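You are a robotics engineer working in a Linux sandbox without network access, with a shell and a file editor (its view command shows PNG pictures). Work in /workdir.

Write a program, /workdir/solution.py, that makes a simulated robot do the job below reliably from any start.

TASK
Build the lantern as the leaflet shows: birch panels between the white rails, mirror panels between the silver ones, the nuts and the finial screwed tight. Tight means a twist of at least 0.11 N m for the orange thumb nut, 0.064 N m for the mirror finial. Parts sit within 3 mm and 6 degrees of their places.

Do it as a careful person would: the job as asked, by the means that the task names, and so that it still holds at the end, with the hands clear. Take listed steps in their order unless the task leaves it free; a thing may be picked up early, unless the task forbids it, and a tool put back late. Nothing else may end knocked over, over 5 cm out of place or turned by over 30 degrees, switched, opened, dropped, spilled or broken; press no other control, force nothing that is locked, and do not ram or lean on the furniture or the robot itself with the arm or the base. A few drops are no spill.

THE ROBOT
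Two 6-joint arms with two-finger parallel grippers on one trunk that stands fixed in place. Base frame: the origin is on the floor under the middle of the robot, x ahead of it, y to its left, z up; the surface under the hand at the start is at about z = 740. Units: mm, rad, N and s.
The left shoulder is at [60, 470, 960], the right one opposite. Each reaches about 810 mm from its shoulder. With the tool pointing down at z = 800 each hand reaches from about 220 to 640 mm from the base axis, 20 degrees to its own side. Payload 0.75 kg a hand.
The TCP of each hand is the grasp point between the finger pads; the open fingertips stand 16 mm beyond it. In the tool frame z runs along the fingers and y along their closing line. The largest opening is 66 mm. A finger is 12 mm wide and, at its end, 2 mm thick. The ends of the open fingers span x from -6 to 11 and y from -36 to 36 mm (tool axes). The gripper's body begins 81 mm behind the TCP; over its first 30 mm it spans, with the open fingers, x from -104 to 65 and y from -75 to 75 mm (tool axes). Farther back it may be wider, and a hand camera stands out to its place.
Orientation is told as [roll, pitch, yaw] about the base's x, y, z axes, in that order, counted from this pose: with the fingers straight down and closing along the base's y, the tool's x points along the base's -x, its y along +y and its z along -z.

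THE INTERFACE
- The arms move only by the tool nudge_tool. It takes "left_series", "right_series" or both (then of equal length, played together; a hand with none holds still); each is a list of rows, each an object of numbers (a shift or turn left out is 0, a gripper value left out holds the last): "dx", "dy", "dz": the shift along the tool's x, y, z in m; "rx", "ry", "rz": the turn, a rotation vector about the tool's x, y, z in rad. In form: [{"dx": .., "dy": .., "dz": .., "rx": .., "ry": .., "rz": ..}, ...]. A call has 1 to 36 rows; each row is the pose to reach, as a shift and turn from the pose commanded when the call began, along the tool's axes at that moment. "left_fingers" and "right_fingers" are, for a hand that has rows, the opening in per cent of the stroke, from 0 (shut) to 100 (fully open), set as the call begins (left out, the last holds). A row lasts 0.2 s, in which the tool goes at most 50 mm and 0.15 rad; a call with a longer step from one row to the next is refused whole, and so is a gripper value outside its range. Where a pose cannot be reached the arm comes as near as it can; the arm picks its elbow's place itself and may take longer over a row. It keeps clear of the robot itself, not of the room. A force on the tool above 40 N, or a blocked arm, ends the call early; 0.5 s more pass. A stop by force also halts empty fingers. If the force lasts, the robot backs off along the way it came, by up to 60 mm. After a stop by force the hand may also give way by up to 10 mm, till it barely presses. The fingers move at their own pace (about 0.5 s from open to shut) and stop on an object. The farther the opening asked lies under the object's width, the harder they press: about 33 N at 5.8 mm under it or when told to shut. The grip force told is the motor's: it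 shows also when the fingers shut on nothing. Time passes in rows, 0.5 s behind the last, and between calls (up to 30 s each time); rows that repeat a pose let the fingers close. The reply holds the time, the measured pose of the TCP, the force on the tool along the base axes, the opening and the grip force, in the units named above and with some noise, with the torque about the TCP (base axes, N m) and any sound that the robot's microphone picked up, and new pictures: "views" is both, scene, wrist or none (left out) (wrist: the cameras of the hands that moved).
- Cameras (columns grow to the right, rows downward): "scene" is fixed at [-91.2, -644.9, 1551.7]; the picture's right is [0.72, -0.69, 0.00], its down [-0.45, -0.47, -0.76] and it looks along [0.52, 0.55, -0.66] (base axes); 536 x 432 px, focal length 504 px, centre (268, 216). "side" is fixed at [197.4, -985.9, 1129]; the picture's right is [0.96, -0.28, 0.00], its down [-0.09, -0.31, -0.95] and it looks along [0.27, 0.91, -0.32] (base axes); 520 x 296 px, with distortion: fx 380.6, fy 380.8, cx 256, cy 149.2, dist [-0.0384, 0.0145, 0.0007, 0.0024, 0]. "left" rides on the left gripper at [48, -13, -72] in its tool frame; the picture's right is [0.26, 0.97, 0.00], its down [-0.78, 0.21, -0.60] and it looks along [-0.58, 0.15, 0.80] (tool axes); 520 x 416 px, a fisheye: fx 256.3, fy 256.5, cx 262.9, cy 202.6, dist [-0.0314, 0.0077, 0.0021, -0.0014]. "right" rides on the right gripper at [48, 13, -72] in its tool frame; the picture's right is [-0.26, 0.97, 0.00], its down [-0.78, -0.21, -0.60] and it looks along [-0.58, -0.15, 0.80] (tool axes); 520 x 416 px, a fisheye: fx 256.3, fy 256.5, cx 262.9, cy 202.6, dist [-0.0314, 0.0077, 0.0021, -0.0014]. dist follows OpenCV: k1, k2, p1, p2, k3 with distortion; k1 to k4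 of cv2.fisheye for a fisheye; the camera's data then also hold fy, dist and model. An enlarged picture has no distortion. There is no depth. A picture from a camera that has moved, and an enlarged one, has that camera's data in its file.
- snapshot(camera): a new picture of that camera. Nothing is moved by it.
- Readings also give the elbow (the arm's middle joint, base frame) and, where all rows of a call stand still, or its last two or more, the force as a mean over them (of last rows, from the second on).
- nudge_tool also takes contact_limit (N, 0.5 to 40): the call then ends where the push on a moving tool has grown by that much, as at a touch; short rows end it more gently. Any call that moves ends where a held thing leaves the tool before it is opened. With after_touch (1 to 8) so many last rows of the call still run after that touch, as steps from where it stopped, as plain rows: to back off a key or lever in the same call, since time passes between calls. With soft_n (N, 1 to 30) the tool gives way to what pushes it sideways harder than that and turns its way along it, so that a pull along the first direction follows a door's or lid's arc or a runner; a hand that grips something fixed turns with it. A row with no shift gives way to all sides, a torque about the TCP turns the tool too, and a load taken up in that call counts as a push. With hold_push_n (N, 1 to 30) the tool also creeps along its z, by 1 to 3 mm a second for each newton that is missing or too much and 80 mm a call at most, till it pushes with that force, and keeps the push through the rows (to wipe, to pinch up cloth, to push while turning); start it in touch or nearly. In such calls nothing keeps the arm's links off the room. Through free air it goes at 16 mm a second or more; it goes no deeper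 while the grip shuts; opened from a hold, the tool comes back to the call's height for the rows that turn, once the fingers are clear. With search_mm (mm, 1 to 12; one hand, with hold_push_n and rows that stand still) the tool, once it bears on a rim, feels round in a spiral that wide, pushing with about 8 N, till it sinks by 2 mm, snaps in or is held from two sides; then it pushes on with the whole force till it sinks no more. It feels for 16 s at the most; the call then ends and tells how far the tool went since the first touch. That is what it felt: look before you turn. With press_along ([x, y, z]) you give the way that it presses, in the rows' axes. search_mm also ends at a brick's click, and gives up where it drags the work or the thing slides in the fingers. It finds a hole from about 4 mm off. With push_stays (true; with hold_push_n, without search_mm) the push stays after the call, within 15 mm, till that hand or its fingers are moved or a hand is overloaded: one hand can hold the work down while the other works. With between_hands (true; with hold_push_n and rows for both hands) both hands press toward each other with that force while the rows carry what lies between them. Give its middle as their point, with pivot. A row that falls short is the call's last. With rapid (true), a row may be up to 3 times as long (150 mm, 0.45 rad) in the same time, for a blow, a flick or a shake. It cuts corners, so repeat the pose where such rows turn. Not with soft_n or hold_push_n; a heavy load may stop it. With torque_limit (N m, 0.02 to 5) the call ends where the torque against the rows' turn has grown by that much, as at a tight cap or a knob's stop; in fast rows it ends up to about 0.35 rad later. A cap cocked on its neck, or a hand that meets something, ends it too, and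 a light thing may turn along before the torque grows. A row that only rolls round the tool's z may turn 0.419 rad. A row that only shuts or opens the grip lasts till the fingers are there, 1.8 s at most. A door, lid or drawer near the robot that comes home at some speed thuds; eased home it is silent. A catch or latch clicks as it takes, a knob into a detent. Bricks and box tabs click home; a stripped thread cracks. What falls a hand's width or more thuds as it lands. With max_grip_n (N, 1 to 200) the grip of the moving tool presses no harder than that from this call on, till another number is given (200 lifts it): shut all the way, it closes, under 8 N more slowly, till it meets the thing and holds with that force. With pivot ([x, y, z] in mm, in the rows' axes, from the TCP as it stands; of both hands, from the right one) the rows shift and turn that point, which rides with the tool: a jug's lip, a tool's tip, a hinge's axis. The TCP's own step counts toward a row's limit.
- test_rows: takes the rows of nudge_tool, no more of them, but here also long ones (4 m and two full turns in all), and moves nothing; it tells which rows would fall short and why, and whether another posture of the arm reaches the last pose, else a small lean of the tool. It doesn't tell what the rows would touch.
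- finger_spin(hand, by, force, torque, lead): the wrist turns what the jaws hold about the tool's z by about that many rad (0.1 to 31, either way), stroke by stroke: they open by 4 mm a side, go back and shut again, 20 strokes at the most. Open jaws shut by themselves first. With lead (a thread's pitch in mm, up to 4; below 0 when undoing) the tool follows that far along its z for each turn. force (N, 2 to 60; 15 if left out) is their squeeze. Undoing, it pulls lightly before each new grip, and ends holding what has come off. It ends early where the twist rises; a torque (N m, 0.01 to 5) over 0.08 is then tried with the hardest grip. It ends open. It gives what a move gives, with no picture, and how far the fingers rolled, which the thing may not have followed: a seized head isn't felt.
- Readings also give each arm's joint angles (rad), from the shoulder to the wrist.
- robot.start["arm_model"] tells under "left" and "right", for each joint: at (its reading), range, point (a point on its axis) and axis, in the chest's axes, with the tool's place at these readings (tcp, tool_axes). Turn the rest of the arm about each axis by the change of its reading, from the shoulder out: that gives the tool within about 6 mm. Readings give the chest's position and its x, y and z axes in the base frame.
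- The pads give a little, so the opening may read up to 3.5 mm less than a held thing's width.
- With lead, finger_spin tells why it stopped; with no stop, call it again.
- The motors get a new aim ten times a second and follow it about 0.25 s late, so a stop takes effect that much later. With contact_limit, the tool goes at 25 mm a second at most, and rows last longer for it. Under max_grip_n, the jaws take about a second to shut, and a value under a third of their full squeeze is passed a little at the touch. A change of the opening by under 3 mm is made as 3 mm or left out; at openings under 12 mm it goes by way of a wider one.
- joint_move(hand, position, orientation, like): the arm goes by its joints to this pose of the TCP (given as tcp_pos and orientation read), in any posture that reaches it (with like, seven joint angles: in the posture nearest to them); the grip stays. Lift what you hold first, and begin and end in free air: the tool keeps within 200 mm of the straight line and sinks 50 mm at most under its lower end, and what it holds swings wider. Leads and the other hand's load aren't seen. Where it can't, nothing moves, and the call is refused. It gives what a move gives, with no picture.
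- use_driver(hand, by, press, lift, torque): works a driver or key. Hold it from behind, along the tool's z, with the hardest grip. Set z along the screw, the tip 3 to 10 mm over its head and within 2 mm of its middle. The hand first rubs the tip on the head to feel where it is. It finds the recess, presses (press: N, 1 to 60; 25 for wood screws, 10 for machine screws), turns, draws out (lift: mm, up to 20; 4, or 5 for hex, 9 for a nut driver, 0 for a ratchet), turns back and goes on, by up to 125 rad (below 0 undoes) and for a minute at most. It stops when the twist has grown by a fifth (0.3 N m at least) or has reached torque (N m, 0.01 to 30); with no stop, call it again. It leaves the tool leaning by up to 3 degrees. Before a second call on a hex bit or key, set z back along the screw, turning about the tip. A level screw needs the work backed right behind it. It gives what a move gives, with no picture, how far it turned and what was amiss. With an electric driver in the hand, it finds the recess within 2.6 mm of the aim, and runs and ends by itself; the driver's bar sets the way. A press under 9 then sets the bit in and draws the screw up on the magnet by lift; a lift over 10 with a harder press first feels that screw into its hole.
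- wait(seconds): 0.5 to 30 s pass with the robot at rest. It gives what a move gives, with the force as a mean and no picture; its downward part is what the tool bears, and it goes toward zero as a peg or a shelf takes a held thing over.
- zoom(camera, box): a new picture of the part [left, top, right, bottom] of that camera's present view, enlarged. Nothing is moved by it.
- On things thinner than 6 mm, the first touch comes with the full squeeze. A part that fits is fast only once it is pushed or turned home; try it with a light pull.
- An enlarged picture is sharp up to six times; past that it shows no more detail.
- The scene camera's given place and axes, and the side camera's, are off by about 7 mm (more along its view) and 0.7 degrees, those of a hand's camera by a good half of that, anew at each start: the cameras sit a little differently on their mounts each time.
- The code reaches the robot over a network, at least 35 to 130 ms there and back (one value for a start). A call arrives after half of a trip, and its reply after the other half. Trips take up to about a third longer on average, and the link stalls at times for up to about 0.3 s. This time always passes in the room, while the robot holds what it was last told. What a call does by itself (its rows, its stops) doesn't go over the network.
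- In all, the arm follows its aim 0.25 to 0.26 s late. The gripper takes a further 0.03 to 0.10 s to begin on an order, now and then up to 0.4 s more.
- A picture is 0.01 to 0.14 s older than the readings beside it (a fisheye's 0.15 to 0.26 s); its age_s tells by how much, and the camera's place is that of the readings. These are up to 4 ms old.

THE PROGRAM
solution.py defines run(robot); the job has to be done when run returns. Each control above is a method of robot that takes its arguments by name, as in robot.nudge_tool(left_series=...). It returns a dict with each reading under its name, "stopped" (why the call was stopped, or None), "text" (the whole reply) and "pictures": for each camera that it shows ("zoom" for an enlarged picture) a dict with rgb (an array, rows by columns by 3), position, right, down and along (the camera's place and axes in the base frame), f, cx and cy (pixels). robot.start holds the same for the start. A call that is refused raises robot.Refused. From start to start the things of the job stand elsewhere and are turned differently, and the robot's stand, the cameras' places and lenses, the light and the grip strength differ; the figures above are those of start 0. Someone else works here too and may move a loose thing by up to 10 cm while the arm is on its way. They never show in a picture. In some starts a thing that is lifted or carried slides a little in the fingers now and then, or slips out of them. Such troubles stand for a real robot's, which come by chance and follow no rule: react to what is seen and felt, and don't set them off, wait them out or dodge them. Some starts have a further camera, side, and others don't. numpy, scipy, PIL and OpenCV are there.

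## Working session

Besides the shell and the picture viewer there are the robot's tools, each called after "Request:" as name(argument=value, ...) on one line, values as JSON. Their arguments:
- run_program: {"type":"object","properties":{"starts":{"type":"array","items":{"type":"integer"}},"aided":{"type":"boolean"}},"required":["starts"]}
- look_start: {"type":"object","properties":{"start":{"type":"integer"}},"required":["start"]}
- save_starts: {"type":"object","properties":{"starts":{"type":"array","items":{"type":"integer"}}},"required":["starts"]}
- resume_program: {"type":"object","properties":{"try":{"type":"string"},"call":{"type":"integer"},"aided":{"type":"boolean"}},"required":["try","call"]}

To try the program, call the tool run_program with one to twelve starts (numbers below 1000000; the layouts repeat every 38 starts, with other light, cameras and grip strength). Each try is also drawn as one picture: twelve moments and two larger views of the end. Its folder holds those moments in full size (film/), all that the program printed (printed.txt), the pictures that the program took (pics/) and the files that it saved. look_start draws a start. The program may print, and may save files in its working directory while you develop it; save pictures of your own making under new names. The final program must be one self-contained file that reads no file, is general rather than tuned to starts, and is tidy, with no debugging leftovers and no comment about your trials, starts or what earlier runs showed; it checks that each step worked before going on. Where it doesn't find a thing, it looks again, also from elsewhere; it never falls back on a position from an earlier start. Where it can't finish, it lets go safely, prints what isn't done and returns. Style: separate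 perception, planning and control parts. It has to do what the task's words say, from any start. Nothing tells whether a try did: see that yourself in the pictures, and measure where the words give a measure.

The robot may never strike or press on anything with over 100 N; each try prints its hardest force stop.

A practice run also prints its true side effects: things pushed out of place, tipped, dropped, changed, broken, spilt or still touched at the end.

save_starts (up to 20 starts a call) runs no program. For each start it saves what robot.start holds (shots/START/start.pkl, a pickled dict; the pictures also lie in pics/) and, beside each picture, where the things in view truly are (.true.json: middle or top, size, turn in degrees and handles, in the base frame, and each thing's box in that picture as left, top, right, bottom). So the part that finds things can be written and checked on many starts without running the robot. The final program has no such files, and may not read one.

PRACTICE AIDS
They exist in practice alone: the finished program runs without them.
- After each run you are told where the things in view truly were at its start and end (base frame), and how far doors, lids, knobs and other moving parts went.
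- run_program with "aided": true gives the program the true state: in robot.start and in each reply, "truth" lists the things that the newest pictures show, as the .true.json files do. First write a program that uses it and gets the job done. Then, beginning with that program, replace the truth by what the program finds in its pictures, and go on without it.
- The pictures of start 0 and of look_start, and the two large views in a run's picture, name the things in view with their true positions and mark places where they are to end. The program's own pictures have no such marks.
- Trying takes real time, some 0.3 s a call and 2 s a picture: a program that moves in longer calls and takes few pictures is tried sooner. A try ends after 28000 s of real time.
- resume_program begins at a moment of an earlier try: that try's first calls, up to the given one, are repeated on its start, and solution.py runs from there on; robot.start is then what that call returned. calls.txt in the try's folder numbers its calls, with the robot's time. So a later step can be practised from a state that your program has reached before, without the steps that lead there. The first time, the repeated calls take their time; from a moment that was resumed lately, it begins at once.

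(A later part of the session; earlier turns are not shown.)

```bash
cd /workdir; wc -l src/*.py; cat dev/e16.py; cat dev/harness.py; cat build.sh
```

```text
   183 src/a_geometry.py
   111 src/b_robot.py
    53 src/c_edges.py
   246 src/d_kit.py
   210 src/e_vision.py
   107 src/f_calibration.py
   382 src/g_finding.py
   239 src/h_world.py
   226 src/i_grasps.py
   167 src/k_control.py
   253 src/l_arm.py
   126 src/m_start.py
   120 src/n_look.py
   307 src/o_build.py
  2730 total
# full runs with forced drops. 380..759: frame, nut, roof; 760..1139: + panels; 1140..: + candle, posts
MODE = max(START, 0) // 380
if MODE:
    Dev.most_time = 2700; Dev.most_troubles = 30; Dev.most_wall = 2.2 * 3600
    RND = np.random.default_rng(START); old_travel = Arm.travel
    LEFT = Counter({FRAME: 2, NUT: 2, ROOF: 1})
    if MODE >= 2: LEFT.update({BIRCH: 1, MIRROR: 1})
    if MODE >= 3: LEFT.update({CANDLE: 1, POST: 2})
    def travel(self, q, opening=None, **options):
        kind = self.load and self.load.thing.kind
        if kind and LEFT[kind] > 0 and (KIT[kind] == 1 or RND.random() < (0.6 if KIT[kind] == 3 else 0.4)):
            route = self.room().route(self.drive.goal, q, self.drive.opening, self.load)
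            if route is not None:
                P = self.drive.timed(route, 220., 0.68); n = 1 + int(RND.uniform(0.15, 0.95) * (len(P) - 1)); LEFT[kind] -= 1
                self.drive.send(P[:n]); note('DROPPED', kind.name, self.held[:3, 3], n, len(P))
                self.drive.work_fingers(self.load.grasp.width + 12); self._check(self.drive.work_fingers(0.))
        return old_travel(self, q, opening, **options)
    Arm.travel = travel
    def build(self):
        while self.todo:
            if self.todo[0].on and not self.world.placed(self.todo[0].on) or self.todo[0].kind is NUT and not self.world.placed(FRAME): return
            if self.todo[0].kind is FINIAL: return
            seat = self.located(self.todo[0])
            try: self.persist(lambda: self.advance(seat), 6, seat)
            except Hopeless as e:
                note('HOPELESS', e)
                if any(a.load for a in self.arms.values()) or self.missing(): return
                for t in self.world.loose(seat.kind):
                    if not upright(t.pose): t.placed = True
            self.todo.pop(0)
    Builder.build = build
def main(robot):
    b = resumed(robot)
    if b is None: return real_run(robot)
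    b.build(); b.withdraw()


# ---------------- development harness ----------------
import os, pickle, time, traceback, io, sys, json
cv2.setNumThreads(1)
np.set_printoptions(precision=2, suppress=True, linewidth=200)
START = int(os.getcwd().rsplit('start', 1)[1]) if 'start' in os.getcwd() else -1
class Dev:
    troubles = 0; most_troubles = 8; most_time = 2600; most_wall = 3 * 3600; calls = 0; t = 0.; truth = None; t0 = time.time()
def note(*a):
    Dev.troubles += a[0] == 'TROUBLE'
    with open('log.txt', 'a') as f:
        f.write('%4d %6.1f ' % (Dev.calls, Dev.t) + ' '.join('%.2f' % x if isinstance(x, (float, np.floating)) else str(x) for x in a) + '\n')
class Pick(pickle.Pickler):
    def persistent_id(s, o):
        if isinstance(o, Spy): return '@robot'
        if isinstance(o, (type, Model)) or callable(o):
            for k, v in globals().items():
                if v is o and (not isinstance(o, type) or o.__module__ == __name__): return k
class Unpick(pickle.Unpickler):
    def persistent_load(s, k): return Dev.robot if k == '@robot' else globals()[k]
def dump(name, obj):
    with open(name, 'wb') as f: Pick(f).dump(obj)
def undump(name):
    with open(name, 'rb') as f: return Unpick(f).load()
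def keep(tag, **k):
    with open('keep.pkl', 'ab') as f: Pick(f).dump(dict(k, tag=tag, call=Dev.calls))
def kept(run):
    out = []
    with open(run + '/keep.pkl', 'rb') as f:
        while f.peek(1): out.append(Unpick(f).load())
    return out
def _slim(self):
    d = dict(self.__dict__); d['rgb'] = cv2.imencode('.png', np.rint(self.rgb).clip(0, 255).astype(np.uint8), [cv2.IMWRITE_PNG_COMPRESSION, 1])[1]; return d
def _fat(self, d):
    self.__dict__.update(d); self.rgb = cv2.imdecode(d['rgb'], 1).astype(np.float32)
View.__getstate__, View.__setstate__ = _slim, _fat
View.__copy__ = lambda self: (v := object.__new__(View), v.__dict__.update(self.__dict__))[0]
class Spy:
    def __init__(s, robot):
        s.r = robot; s.start = robot.start; s.Refused = robot.Refused; Dev.robot = s; Dev.truth = robot.start.get('truth')
    def __getattr__(s, n):
        def f(**a):
            if Dev.troubles > Dev.most_troubles or Dev.t > Dev.most_time or time.time() - Dev.t0 > Dev.most_wall or os.path.exists('/workdir/tmp/abort'): raise Abort()
            Dev.calls += 1
            r = getattr(s.r, n)(**a); Dev.t = r.get('t', Dev.t); Dev.truth = r.get('truth') or Dev.truth
            extra = [l for l in r['text'].split('\n') if not l.startswith(('stops so far', 't:', 'left_', 'right_', 'chest', 'left joints', 'right joints'))]
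            if n not in ('zoom', 'snapshot') and (extra or r['stopped']): note('TEXT', n, r['stopped'], ' | '.join(extra)[:600])
            with open('calls.pkl', 'ab') as g: pickle.dump((Dev.calls, n, a, {k: v for k, v in r.items() if k not in ('pictures', 'text')}), g)
            return r
        return f
Dev.robot = None
def checkpoint(obj, name=''):
    dump('cp%04d.pkl' % Dev.calls, obj); note('CHECKPOINT', name, 'cpu', time.process_time(), 'wall', time.time() - Dev.t0)
def resumed(robot):
    if robot.start['t'] < 0.5: return None
    path = open('/workdir/tmp/resume.txt').read().strip()
    Dev.calls = int(path[-8:-4]); obj = undump(path); note('RESUMED', path)
    return obj
def truth(bench, name):
    return [(apply(bench.calibration.root, t['centre']), t) for t in Dev.truth if name in t['name']]
real_run = run
class Abort(BaseException): pass
def run(robot):
    robot = Spy(robot)
    try: main(robot)
    except (Exception, Abort):
        note(traceback.format_exc()); print(traceback.format_exc()[-400:])
    import resource; note('END cpu', time.process_time(), 'wall', time.time() - Dev.t0, 'rss', resource.getrusage(0).ru_maxrss // 1000)
def tw(p): return to_twist(p) / [1, 1, 1, DEG, DEG, DEG]
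#!/bin/bash
cd /workdir; cat src/[a-z]_*.py dev/harness.py dev/$1.py > solution.py; python3 -m pyflakes solution.py 2>/dev/null | head; python3 -c "exec(open('solution.py').read())"
```

```bash
cd /workdir; cat src/o_build.py src/n_look.py
```

```text
# ======================================================================
# The job: taking parts and putting them in their places
# ======================================================================

class Handler(Lookout):
    """Takes a part up and puts it down, checking each step."""

    HOVER, PROBE, CAUGHT, PULL = 9., 5.5, 1.5, 4.5
    # Where a part is tried on the mouth of its place: away from the arm's shoulder and across that.
    PECKS = ((0, 0), (0, 0), (-1.5, 0), (1.3, 0), (-0.7, 1.3), (-0.7, -1.3), (0.7, 1.3), (0.7, -1.3))

    def take(self, move):
        """Picks a part up. Returns the arm that holds it."""
        thing, take = move.thing, move.take
        arm, way = self.arms[take.side], pickup(thing.kind, thing.pose).way
        rise = min(way[-1][1], 50.)
        thing.pose = take.pose
        self.go(arm, arm.readings(shift(z=rise) @ take.tool), [take.tool], opening=STROKE, rest=1)
        self.check_on(arm, thing)
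        tool = thing.pose @ inverse(take.pose) @ take.tool
        if gap(tool, take.tool)[0] > 8:
            raise Trouble("the %s has moved" % thing.kind.name)
        arm.drive.work_fingers(take.opening)
        arm.glide(shift(z=rise - 8) @ tool, shift(z=self.HOVER) @ tool, speed=45.)
        arm.aim(PAD, apply(tool, PAD), self.HOVER, min(1., (take.opening - take.grasp.width) / 14))
        arm.dip(PAD, apply(tool, PAD)[2])
        if thing.kind in PANELS and toppled(thing.pose):
            arm.dip(PAD, apply(tool, PAD)[2] - self.PROBE)
            arm.drive.relax()
        arm.grip()
        note("gripped", arm.drive.opening, tw(inverse(tool) @ arm.tool), self.link.reply[arm.side + "_finger_force"])
        if not arm.feels(take.grasp.width) or arm.drive.opening > take.grasp.width + 3:
            arm.let_go(take.opening)
            raise Lost(thing, "the fingers missed the %s" % thing.kind.name)
        self.world.lift(thing)
        arm.load = Load(thing, inverse(take.grasp.tool), take.grasp)
        if in_lantern(thing.pose):
            arm.drive.relax()
            arm.glide(shift(z=way[0][1]) @ arm.goal, speed=30.)
        arm.glide(*(along(thing.pose, *step) @ tool for step in way), speed=45.)
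        return arm

    def put(self, arm, places):
        """Puts what a hand holds at the first of some places that it can reach."""
        thing = arm.load.thing
        place, put = self.bring(arm, places)
        screw = self.engage(arm, place, put) if place.mouth else None
        if screw:
            self.tighten(arm, screw)
        else:
            self.lower(arm, place, put.pose)
        arm.drive.relax()
        thing.pose = screw.pose(screw.angle, 0) if screw else place.pose
        thing.placed = screw is not None
        self.world.things.append(thing)
        arm.let_go(put.opening)
        arm.back_out(45.)
        arm.drive.work_fingers(STROKE)
        self.confirm(thing)

    def bring(self, arm, places):
        """Carries a held part to just short of a place, and measures it there. Returns the place and the stance."""
        for _ in range(3):
            place, put = plan_put(self.world, arm.side, arm.load, places)
            turned = [put.pose @ turn_z(-angle) for angle in np.arange(put.sweep, 0, -0.6)]
            tools = [arm.holding(pose) for pose in way_in(place, put) + turned]
            self.go(arm, arm.readings(tools[0]), tools)
            self.watch(arm, place, put.pose, tools)
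            arm.glide(arm.holding(last_look(place, put)), speed=70., rest=1)
            self.check_load(arm)
            if gap(arm.holding(put.pose), put.tool)[0] < 6:
                return place, put
            arm.back_out()
        raise Trouble("the %s doesn't keep still in the hand" % place.kind.name)

    def watch(self, arm, place, pose, tools):
        """Sets the other arm's camera where it sees a part meet its place, clear of some poses of the tool."""
        watcher, kind = arm.other, place.kind
        room = self.world.room(watcher.side, [Hand(arm.side, arm.readings(tool), STROKE, arm.load) for tool in tools])
        meeting = at_height(pose, (place.mouth or pose[2, 3]) + self.HOVER)
        points = apply(meeting, kind.skin[kind.skin[:, 2] < 12])
        blockers = Solids.join([self.world.solids(), hand_solids(arm.side, arm.load.grasp.width).at(arm.holding(meeting))])
        sight = points.mean(0) - (arm.holding(meeting) @ self.calibration.mount[arm.side])[:3, 3]
        sight /= np.linalg.norm(sight)
        options = watch_postures(room, points, blockers, sight)
        camera = watcher.tool @ self.calibration.mount[watcher.side]
        ray = apply(inverse(camera), points.mean(0))
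        sees = ray[1] < 0.25 * ray[2] and np.hypot(*ray[:2]) < 0.6 * ray[2]
        merit = watch_merit(camera, points, blockers, sight) if sees else -np.inf
        if room.clearance(watcher.tool, STROKE) < 15:
            merit = None
        note("watch", [round(option[0], 1) for option in options], merit)
        for other_merit, q in options:
            if merit is not None and merit > other_merit - 0.3:
                return
            if watcher.can_travel(q):
                return watcher.travel(q, opening=STROKE)
            note("watch blocked", other_merit)
        if merit is None:
            self.park(watcher)

    def engage(self, arm, place, put):
        """Brings a held part down till its place has caught it. On a thread it returns the screw."""
        hover = at_height(put.pose, place.mouth + self.HOVER + 1)
        arm.glide(arm.holding(last_look(place, put)), arm.holding(hover), speed=45.)
        for offset in self.PECKS:
            depth = self.peck(arm, place, put.pose, offset)
            if not put.sweep and depth > self.CAUGHT:
                return None
            if put.sweep and -1.5 < depth < 3.5:
                screw = Screw(arm, put)
                screw.start()
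                if self.thread_holds(arm, place):
                    return screw
            arm.glide(shift(z=hover[2, 3] - arm.held[2, 3]) @ arm.tool, arm.holding(hover), speed=45., rest=1)
            self.check_load(arm)
            if gap(arm.held, hover)[1] > 1 * DEG or gap(arm.held, hover)[0] > 3:
                arm.glide(arm.holding(hover), speed=40.)
        raise Trouble("the %s doesn't go into its place" % place.kind.name)

    def peck(self, arm, place, pose, offset):
        """Sets a held part on the mouth of its place with a light push. Returns how deep it has sunk in."""
        tip = arm.load.in_hand[:3, 3]
        aside = apply(turn_z(heading(pose[:3, 3] - self.calibration.shoulder(arm.side))), (*offset, 0))
        arm.aim(tip, np.r_[(pose[:3, 3] + aside)[:2], place.mouth + 1], self.HOVER, 0.5)
        arm.dip(tip, max(place.mouth - self.PROBE, pose[2, 3] - 0.5 if pose[2, 3] > place.pose[2, 3] + 1 else 0.))
        if not place.kind.thread and -0.3 < place.mouth - arm.held[2, 3] <= self.CAUGHT:
            arm.dip(tip, arm.held[2, 3] - 4)
        note("PECK", place.kind.name, offset, arm.held[:3, 3] - [*pose[:2, 3], place.mouth], tw(inverse(pose) @ arm.held)[3:])
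        return place.mouth - arm.held[2, 3] if np.linalg.norm((arm.held - pose)[:2, 3]) < 4 else -np.inf

    def thread_holds(self, arm, place):
        """Tries a thread with a light pull: the hand is held back, or the loose part under it comes along."""
        before = arm.held[2, 3]
        arm.dip(arm.load.in_hand[:3, 3], before + self.PULL)
        rise = arm.held[2, 3] - before
        note("PULL", rise)
        if rise > self.PULL / 2 and place.on:
            carrier, = self.world.placed(place.on)
            seen = self.check_place(carrier)
            rise -= 0. if seen is None else seen[2, 3] - carrier.pose[2, 3]
        return rise < self.PULL / 2

    def tighten(self, arm, screw):
        """Drives a caught screw home. Where the fingers come off, it makes sure of the part and goes on."""
        thing, arm.load = arm.load.thing, None
        for _ in range(3):
            try:
                return screw.drive_home()
            except Trouble as trouble:
                note("TROUBLE", trouble)
                arm.let_go(screw.put.opening)
                arm.back_out()
            screw.hold, screw.left = screw.grasp.tool, max(screw.left, 0)
            self.go(arm, arm.readings(screw.tool(30.)), rest=1)
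            thing.pose = screw.pose(screw.angle, screw.left)
            if self.check_place(thing) is None:
                raise Lost(thing, "the %s has come off its thread" % thing.kind.name)
            arm.glide(screw.tool(screw.RAISE), speed=30.)
        arm.back_out()
        raise Hopeless("the %s can't be screwed tight" % thing.kind.name)

    def lower(self, arm, place, pose):
        """Lowers a held part, stage by stage, to a pose. If that is on its seat, it is pressed on lightly."""
        end = pose[2, 3] - (3 if pose[2, 3] < place.pose[2, 3] + 1 else 0)
        for _ in range(2):
            height = np.inf
            while height > end and arm.held[2, 3] < height + 8:
                height = max(end, arm.held[2, 3] - 28 if arm.held[2, 3] > end + 34 else end)
                arm.glide(arm.holding(at_height(pose, height)), speed=35.)
                note("lower", height, arm.held[:3, 3] - pose[:3, 3], tw(inverse(pose) @ arm.held)[3:], self.link.reply[arm.side + "_force"])
            off = (arm.held - pose)[:3, 3]
            if off[2] < (2.2 if place.mouth else 4.) and np.hypot(*off[:2]) < 4:
                return
            arm.drive.relax()
            self.check_load(arm)
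        raise Trouble("the %s doesn't go down to its seat" % place.kind.name)

    def confirm(self, thing):
        """Looks at a part that has been let go.

        If it is neither to be seen there nor anywhere round about, it is where the hand felt it to be.
        """
        seen = self.check_place(thing, 0.6 if thing.placed else 0.45)
        others = len(self.world.loose(thing.kind)) - 1
        if thing.placed:
            if seen is not None and seen[2, 3] > thing.pose[2, 3] + 3:
                print("The %s is tight, but seems to stand too high." % thing.kind.name)
        elif seen is not None:
            thing.pose = seen if in_lantern(seen) else thing.pose
        else:
            self.world.things.remove(thing)
            self.search(thing.pose[:3, 3], [self.SURE])
            if len(self.world.loose(thing.kind)) <= others:
                self.world.things.append(thing)


class Builder(Handler):
    """Works through the leaflet."""

    TRIES = 9

    def __init__(self, robot):
        super().__init__(robot)
        self.todo = None

    def persist(self, step, tries, seat=None):
        """Repeats a step till it says that it is through, putting right what goes wrong in between."""
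        trouble = None
        for _ in range(tries):
            try:
                if trouble:
                    self.recover(trouble, seat)
                trouble = None
                checkpoint(self, seat and seat.kind.name)
                if step():
                    return
            except Trouble as error:
                trouble = error
                note("TROUBLE", trouble)
        raise Hopeless(trouble or "too many tries")

    def recover(self, trouble, seat):
        """Takes the hands up and, if a part has got lost, looks for it: in its seat, then round about."""
        if isinstance(trouble, Lost) and trouble.thing in self.world.things:
            self.world.things.remove(trouble.thing)
        for arm in sorted(self.arms.values(), key=lambda arm: -arm.tool[2, 3]):
            arm.back_out()
        if isinstance(trouble, Lost):
            near_seat = in_lantern(trouble.thing.pose) and not seat.kind.thread
            seen = self.check_place(Thing(seat.kind, seat.pose), 0.6) if near_seat else None
            if seen is None:
                self.search(trouble.thing.pose[:3, 3])
            else:
                self.world.things.append(Thing(seat.kind, seen))

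    def prepare(self):
        self.wake()
        views = []
        for side in ("right", "left"):
            views += self.calibrate(self.arms[side], first=not views)
            self.park(self.arms[side])
        far = self.world.from_robot((1, 0.2, 0))
        self.todo = [seat for step in leaflet(white_sides(views))
                     for seat in sorted(step, key=lambda seat: -seat.pose[:3, 3] @ far)]
        self.world.slots = [seat for seat in self.todo if seat.kind in PANELS]
        self.survey(views[::4], fallen=False)
        return True

    def build(self):
        while self.todo:
            seat = self.located(self.todo[0])
            self.persist(lambda: self.advance(seat), self.TRIES, seat)
            self.todo.pop(0)

    def located(self, seat):
        """A seat where the part that carries it has come to sit."""
        if seat.on is None:
            return seat
        carrier, = self.world.placed(seat.on)
        aside = apply(carrier.pose, (0, 0, seat.pose[2, 3] - carrier.pose[2, 3]))[:2]
        return seat._replace(pose=shift(*aside) @ seat.pose)

    def filled(self, seat):
        for thing in self.world.loose(seat.kind):
            thing.placed = not seat.kind.thread and sits_in(seat, thing.pose)
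        return any(gap(thing.pose, seat.pose)[0] < 8 for thing in self.world.placed(seat.kind))

    def advance(self, seat):
        """Makes one move toward filling a seat. True if it is filled."""
        arm = next((arm for arm in self.arms.values() if arm.load), None)
        if arm:
            self.put(arm, [seat] + refuges(self.world, seat.kind))
        elif not self.filled(seat):
            if not self.world.loose(seat.kind):
                self.survey()
            if not self.world.loose(seat.kind):
                raise Hopeless("no %s is to be found" % seat.kind.name)
            move = plan_next(self.world, seat)
            note("PLAN", seat.kind.name, move.take.side, move.cost, np.arccos(-move.put.tool[2, 2]) / DEG, move.place is seat, move.place.pose[:3, 3], move.put.sweep / DEG)
            self.put(self.take(move), [move.place])
        return self.filled(seat)

    def withdraw(self):
        """Sets down what a hand still holds, and takes both hands clear."""
        for arm in sorted(self.arms.values(), key=lambda arm: (not arm.load, -arm.tool[2, 3])):
            try:
                if arm.load:
                    self.put(arm, refuges(self.world, arm.load.thing.kind))
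                self.go(arm, self.parking(arm))
            except Trouble as trouble:
                print("The %s hand stays where it is: %s." % (arm.side, trouble))


def run(robot):
    builder = Builder(robot)
    try:
        builder.persist(builder.prepare, 2)
        builder.build()
        print("The lantern is built.")
    except (Hopeless, Trouble) as reason:
        undone = Counter(KIT) - Counter(thing.kind for thing in builder.world.placed())
        print("Not finished: %s. Not in place: %s." % (reason, ", ".join("%d x %s" % (count, kind.name)
                                                                         for kind, count in undone.items())))
    builder.withdraw()


# ======================================================================
# The job: looking for parts and at them
# ======================================================================

class Lookout(Bench):
    """Finds the parts, and measures them on the mat, in the hand and in their places."""

    SURVEY = {"right": ((-110, -30), (-110, -200), (-110, -380), (90, -380), (90, -200), (90, -30)),
              "left": ((-110, 30), (-110, 200), (-110, 350), (90, 350), (90, 200), (90, 30))}
    TABLE = box((-220, 200), (-490, 430), (0,))
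    OFF_TABLE = box((-900, -235), (-900, 900), (-50, 200))
    # The merits at which a fallen part counts as found: the longer the search, the less is asked.
    SURE, LIKELY, MAYBE = 1.3, 1.15, 1.02

    def missing(self):
        things = self.world.things + [arm.load.thing for arm in self.arms.values() if arm.load]
        return Counter(KIT) - Counter(thing.kind for thing in things)

    def look_over(self, arm, spots, distance, swing=0.):
        views = []
        for spot in spots:
            q = look_posture(arm.room(alone=True), spot, distance, swing, -5 * DEG)
            if q is not None:
                self.go(arm, q, opening=STROKE, rest=1)
                views.append(arm.wide_view())
                self.anchor(views[-1])
        return views

    def strike_out(self, views):
        """Forgets the loose parts that the views show to be gone."""
        for thing in [thing for kind in KIT for thing in self.world.loose(kind)]:
            among = [self.renewed(view).among(self.world.solids([thing])) for view in views]
            result = fit_resting(thing.kind, thing.pose, among, 2., rests_flat(thing.kind, thing.pose))
            note("still", thing.kind.name, result.match, result.count) if result.match < 0.5 and result.count else None
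            if result.count > 100 and result.match < 0.35:
                self.world.things.remove(thing)

    def take_stock(self, views, region, least_fallen=None):
        """Adds the missing parts that the views show in a region, with fallen ones if a merit is given for them."""
        views, world = [self.renewed(view) for view in views], self.world
        keep("stock", views=views, region=region, wanted=self.missing(), things=world.things, root=self.calibration.root, truth=Dev.truth)
        among = [view.among(world.parts()) for view in views]
        taken = Solids.join([world.parts(), Solids.of([world.from_robot(self.OFF_TABLE)])])
        for kind, pose in find_things(among, region, self.missing(), taken, least_fallen):
            world.things.append(Thing(kind, pose))
            if kind in STANDS and not least_fallen:
                world.things.append(Thing(STANDS[kind], pose))
        note("missing", {kind.name: count for kind, count in self.missing().items()})

    def survey(self, views=(), fallen=True):
        """Looks over the whole table, again from elsewhere while something is missing."""
        views = list(views)
        for distance, swing, offset, merit in ((340, 0, 0, self.LIKELY), (270, 25, 45, self.LIKELY), (290, -25, -45, self.MAYBE)):
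            for side, arm in self.arms.items():
                spots = [self.world.from_robot((ahead + offset / 2, aside + offset, 0)) for ahead, aside in self.SURVEY[side]]
                views += self.look_over(arm, spots, distance, swing * DEG)
            if fallen:
                self.strike_out(views[-16:])
            self.take_stock(views[-16:], self.world.from_robot(self.TABLE), merit if fallen else None)
            if not self.missing():
                break

    def search(self, place, merits=(SURE, LIKELY)):
        """Looks round a place for what is missing, from farther afield for each merit."""
        arm = min(self.arms.values(), key=lambda arm: np.linalg.norm(place - self.calibration.shoulder(arm.side)))
        views, middle = [], np.r_[place[:2], 0]
        for merit, (radius, turn, swing) in zip(merits, ((80., 0, 0), (125., 45, 25))):
            if self.missing():
                views += self.look_over(arm, middle + corners(4, radius, 0., turn * DEG), 280., swing * DEG)
                self.take_stock(views, middle + box((-2, 2), (-2, 2), (0,)) * radius, merit)

    def check_on(self, arm, thing):
        """Measures a loose part with the camera of the hand that is about to take it."""
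        kind = thing.kind
        if any(sits_in(slot, thing.pose) for slot in self.world.slots):
            if self.check_place(thing, 0.35) is None:
                raise Lost(thing, "the %s isn't in its slot" % kind.name)
            thing.pose = levelled(thing.pose, FLOOR)
            return
        view = arm.close_view(apply(thing.pose, kind.skin * [1.1, 1.1, 1])).among(self.world.solids([thing]))
        result = fit_seen(kind, thing.pose, view)
        note("seen", kind.name, result.match, result.worst, result.count, tw(inverse(thing.pose) @ result.pose))
        keep("seen", views=[view], kind=kind, pose=result.pose, guess=thing.pose)
        if result.match < 0.45 or result.count < 20 or result.worst < 0.2 and not upright(thing.pose):
            raise Lost(thing, "the %s isn't where it was" % kind.name)
        thing.pose = levelled(result.pose) if upright(result.pose) else result.pose

    def close_views(self, thing):
        """Both cameras' enlarged views of a part. At the lantern they take that in too, and are anchored on it."""
        points, views = apply(thing.pose, thing.kind.skin * [1.2, 1.2, 1.1]), []
        if in_lantern(thing.pose):
            points = np.vstack([points] + [other.solids.points for other in self.world.placed()])
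            self.calibration.allow_slip()
        for arm in self.arms.values():
            view = arm.close_view(points)
            if in_lantern(thing.pose):
                self.anchor(view, thing)
            views.append(view.among(self.world.solids([thing])))
        return views

    def check_load(self, arm):
        """Measures how a part sits in a hand."""
        thing = arm.load.thing
        thing.pose = arm.held
        views = self.close_views(thing)
        result = fit_held(thing.kind, arm.tool, arm.load.in_hand, views)
        note("held", thing.kind.name, result.match, result.count, result.pose[:3, 3] - arm.held[:3, 3], tw(inverse(arm.held) @ result.pose)[3:], np.sqrt(np.diag(result.cov))[:3])
        keep("held", views=views, kind=thing.kind, pose=result.pose, guess=arm.held, tool=arm.tool)
        if result.match > 0.4 and result.count > 15:
            arm.load = arm.load._replace(in_hand=inverse(arm.tool) @ result.pose)

    def check_place(self, thing, least_match=0.45):
        """Measures a part that has been let go. Returns its pose, or None if it isn't about where it should be."""
        views = self.close_views(thing)
        result = fit_placed(thing.kind, thing.pose, views)
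        note("placed", thing.kind.name, result.match, result.count, tw(inverse(thing.pose) @ result.pose), np.sqrt(np.diag(result.cov))[:3])
        keep("placed", views=views, kind=thing.kind, pose=result.pose, guess=thing.pose)
        return result.pose if result.match > least_match and result.count > 15 else None
```

```bash
cd /workdir; cat src/i_grasps.py
```

```text
# ======================================================================
# Planning: which hand takes a part, and how
# ======================================================================

# How a hand stands at a place: the part's pose and the tool's, the open fingers' width and, on a
# thread, the angle through which it can turn from there.
Stance = namedtuple("Stance", "cost side grasp pose tool opening sweep", defaults=[0.])
Move = namedtuple("Move", "cost thing take place put")
# By how much the open fingers are wider than the part, and the least gap that they leave to anything.
Leeway = namedtuple("Leeway", "play gap")

TO_TAKE, TO_TAKE_WEDGED = Leeway(18., 2.), Leeway(8., -3.)
TO_LEAVE, TO_LEAVE_AS_HELD = Leeway(10., 0.8), Leeway(10., -1.)
EASY_COST, HARD_COST, WORST_COST = 3.2, 16., 36.
SWEEP_STEP, LEAST_SWEEP = 10 * DEG, 40 * DEG


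def along(pose, aside, up):
    """The shift that takes a part from its place to a point of the way out."""
    return shift(*aside * pose[:3, 0] + [0, 0, up])


def strain(q):
    """How awkward a posture is: stretched out, twisted, or with the wrist nearly straight."""
    beyond = np.maximum(0, [q[1] - 1.13, q[1] - 1.205, 0.95 - q[2], 0.6 - q[4], abs(q[3]), abs(q[5])])
    return beyond @ [20, 100, 3, 4, 0.4, 0.15]


def least_gap(room, tools, opening, enough):
    """The least gap round the hand along straight lines through some poses."""
    least = np.inf
    for start, end in zip(tools, tools[1:]):
        done, length = 0., gap(start, end)[0]
        while least >= enough and done < length:
            here = room.clearance(blend(start, end, done / length), opening, low=True)
            least, done = min(least, here), done + max(5., 1.5 * here)
    return least


def plain_stances(room, place, grasp, opening):
    """The stances at a place that the arm can reach."""
    for turn, skew, (slack, cost) in itertools.product(place.turns, place.skews, place.slacks):
        pose = place.pose @ slack @ turn
        tool = pose @ grasp.tool @ shift(*PAD) @ turn_x(skew) @ shift(*-PAD)
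        low = room.readings(tool)
        high = None if low is None else room.readings(along(pose, *place.way[-1]) @ tool)
        if high is not None and np.abs(high - low).max() < 1.:
            yield Stance(max(strain(low), strain(high)) + abs(skew) * 12 + cost, room.side, grasp, pose, tool, opening)


def sweeping_stances(room, place, grasp):
    """The stances on a thread from which the hand can turn clockwise through a free sweep."""
    kind, count = place.kind, round(2 * np.pi / SWEEP_STEP)
    opening = 2 * kind.radius + TO_LEAVE.play + 2
    poses = [place.pose @ turn_z(-step * SWEEP_STEP) for step in range(count)]
    postures = []
    for tool in (pose @ grasp.tool for pose in poses):
        q, high = room.readings(tool), room.readings(shift(z=place.way[-1][1]) @ tool)
        good = q is not None and high is not None and q[1] < 1.18 and q[2] > 0.55 and q[4] > 0.35 and abs(q[5]) < 2.75
        postures.append(q if good and room.clearance(shift(z=2) @ tool, opening, low=True) > 2.5 else None)
    joined = [a is not None and b is not None and np.abs(a - b).max() < 0.5
              for a, b in zip(postures, postures[1:] + postures[:1])]
    period = round(count / kind.folds) if kind.folds else 1
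    for first in (step for step in range(count) if joined[step] and not joined[step - 1]):
        steps = (joined * 2).index(False, first) - first
        pose, sweep = poses[(first + steps % period // 2) % count], (steps - steps % period) * SWEEP_STEP
        if sweep >= LEAST_SWEEP:
            yield Stance(3 / sweep, room.side, grasp, pose, pose @ grasp.tool, opening, sweep)


def stance(room, place, grasp, leeway, limit=np.inf):
    """The best way to stand at a place with a grasp, at a cost under a limit; None if there is none."""
    if place.kind.thread and place.mouth:
        options = sweeping_stances(room, place, grasp)
    else:
        options = plain_stances(room, place, grasp, min(grasp.width + leeway.play, STROKE))
    best = None
    for option in sorted(options, key=lambda option: option.cost):
        if option.cost >= limit:
            break
        tool = option.tool
        least = least_gap(room, [tool, shift(z=place.way[-1][1]) @ tool], option.opening, leeway.gap)
        if least >= leeway.gap and len(place.way) > 1:
            tools = [tool] + [along(option.pose, *step) @ tool for step in place.way]
            least = min(least, least_gap(room, tools, grasp.width, leeway.gap))
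        cost = option.cost + max(0., 7 - least) * 0.15 + max(0., 2 - least)
        if least >= leeway.gap and cost < limit:
            best, limit = option._replace(cost=cost), cost
    return best


class Goal:
    """A place to bring a part to, with the cost from there on and the stances that were worked out for it."""

    def __init__(self, place, to_go=0.):
        self.place, self.to_go, self.stances = place, to_go, {}

    def stance(self, room, index, limit):
        """The stance for leaving a part here with the grasp of an index, if there is one under a limit."""
        tried, put = self.stances.get((room.side, index), (0., None))
        if put is None and tried < limit:
            put = stance(room, self.place, self.place.kind.grasps[index], TO_LEAVE, limit)
            self.stances[room.side, index] = limit, put
        return put if put and put.cost < limit else None


def plan_move(rooms, starts, goal, leeway, limit):
    """The easiest way for one hand to carry a part to a goal; `starts` maps parts to their places."""
    best = None
    for (index, grasp), room in itertools.product(enumerate(goal.place.kind.grasps), rooms):
        spent = goal.to_go + grasp.cost
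        put = goal.stance(room, index, limit - spent)
        for thing, start in starts.items() if put else ():
            take = stance(room, start, grasp, leeway, 2 * (limit - spent - put.cost))
            if take:
                limit = spent + put.cost + take.cost / 2
                best = Move(limit, thing, take, goal.place, put)
    return best


def free_spots(world, radius):
    """Spots on the mat with room round a part of some size, those that suit both arms first."""
    solids = world.solids()
    spots = world.from_robot(box(*(np.arange(low + radius, high - radius, 35) for low, high in World.MAT), (0,)))
    spots = spots[solids.distance(spots + [0, 0, 5]) > max(radius + 8, 45)]
    return sorted(spots, key=lambda spot: max(np.linalg.norm(spot - world.calibration.shoulder(side)) for side in SIDES))


def stopovers(world, kind):
    """Free places where a part may stand till it is taken anew. A panel doesn't stand safely by itself."""
    if kind in PANELS:
        places = [slot._replace(kind=kind, cost=2. if slot.kind is kind else 5.) for slot in world.slots]
        places += [seat(kind, holder.pose, HOLDER_TOP)._replace(cost=4.) for holder in world.loose(HOLDER)]
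        return sorted(filter(world.vacant, places), key=lambda place: place.cost)
    yaws = np.arange(0, 360 / kind.folds, 30) * DEG if kind.folds else [0.]
    return [Place(kind, shift(*spot) @ turn_z(yaw), kind.turns, [(0, 45)])
            for spot in free_spots(world, kind.radius)[:12:2] for yaw in yaws]


def laybys(world, kind):
    """Places in the open where a fallen part may be laid, to be taken from a better side."""
    spots = free_spots(world, kind.height / 2)[:9:2] if kind.length else []
    return [Place(kind, shift(*spot) @ kind.resting(turn_z(yaw * DEG) @ turn_y(np.pi / 2)), kind.lying_turns, [(0, 45)])
            for spot in spots for yaw in range(0, 360, 45)]


def refuges(world, kind):
    return stopovers(world, kind) + laybys(world, kind)


def in_lantern(pose):
    return np.hypot(*pose[:2, 3]) < PLATE_RADIUS


def sits_in(seat, pose):
    """Whether a part at a pose is well within what its seat allows."""
    off, period = inverse(seat.pose) @ pose, 2 * np.pi / (seat.kind.folds or 360)
    yaw = (heading(off[:2, 0]) + period / 2) % period - period / 2
    return np.linalg.norm(off[:3, 3]) < 2.6 and abs(yaw) < 4.5 * DEG and off[2, 2] > np.cos(4.5 * DEG)


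def way_in(place, put):
    """A part's poses on the way to its place, the place itself last."""
    return [along(put.pose, *step) @ put.pose for step in reversed(place.way)] + [put.pose]


def last_look(place, put):
    """The pose on the way in at which a part is measured: the last before it comes close to anything."""
    return way_in(place, put)[max(0, len(place.way) - 2)]


def pickup(kind, pose):
    """Where a loose part is, as a place to take it from. A panel may be taken askew from its holder."""
    place = Place(kind, pose, kind.lying_turns if toppled(pose) else kind.turns, [(0, 50)])
    if kind in PANELS and not toppled(pose):
        if in_lantern(pose):
            return place._replace(way=SLOT_WAY)
        return place._replace(way=[(0, 36)], skews=np.array([0, -4, 4, -8, 8]) * DEG)
    return place._replace(way=[(0, max(30., ROD_TOPS[0] + 5 - pose[2, 3]))]) if in_lantern(pose) else place


def best_leg(rooms, starts, goals, leeway, limit):
    """The move to one of some goals that leaves the least to do."""
    best = None
    for goal in goals:
        best = plan_move(rooms, starts, goal, leeway, best.cost - 0.3 if best else limit) or best
    return best


def goals_before(rooms, stops, goals, limit):
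    """Those of some stops from which a goal can be reached, as goals themselves, the nearest to the end first."""
    legs = [best_leg(rooms, {None: pickup(stop.kind, stop.pose)}, goals, TO_TAKE, limit - stop.cost) for stop in stops]
    goals = [Goal(stop, stop.cost + leg.cost) for stop, leg in zip(stops, legs) if leg]
    return sorted(goals, key=lambda goal: goal.to_go)


def plan_next(world, seat):
    """Which loose part goes to a seat, and its next move: straight there if that is easy enough."""
    rooms, things = [world.room(side) for side in SIDES], world.loose(seat.kind)
    things = [thing for thing in things if in_lantern(thing.pose)] or things
    starts = {thing: pickup(thing.kind, thing.pose) for thing in things}
    goals, stops = [Goal(seat)], [stop for stop in stopovers(world, seat.kind) if gap(stop.pose, seat.pose)[0] > 1]
    best = best_leg(rooms, starts, goals, TO_TAKE, WORST_COST)
    fallen = any(toppled(thing.pose) for thing in things)
    for easy, stops in ((EASY_COST, stops), (HARD_COST, laybys(world, seat.kind) if fallen else stops)):
        limit = best.cost if best else WORST_COST
        if limit > easy:
            earlier = goals_before(rooms, stops, goals[:4], limit)
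            best = best_leg(rooms, starts, earlier, TO_TAKE, limit) or best
            goals += earlier
    best = best or best_leg(rooms, starts, goals, TO_TAKE_WEDGED, WORST_COST)
    if best is None:
        raise Trouble("no way to bring the %s to its place" % seat.kind.name)
    return best


def plan_put(world, side, load, places):
    """The first of some places to which a hand can bring what it holds, and its stance there."""
    room, grasp = world.room(side), load.grasp._replace(tool=inverse(load.in_hand))
    for place in places:
        put = stance(room, place, grasp, TO_LEAVE_AS_HELD)
        if put:
            return place, put
    raise Trouble("no place for the %s as it is held" % load.thing.kind.name)
```

```bash
cd /workdir; rm -f tmp/abort; ./build.sh e16; cp -r src src_v4; free -m
```

```text
               total        used        free      shared  buff/cache   available
Mem:            3984         384        3513          13         324        3599
Swap:              0           0           0
```

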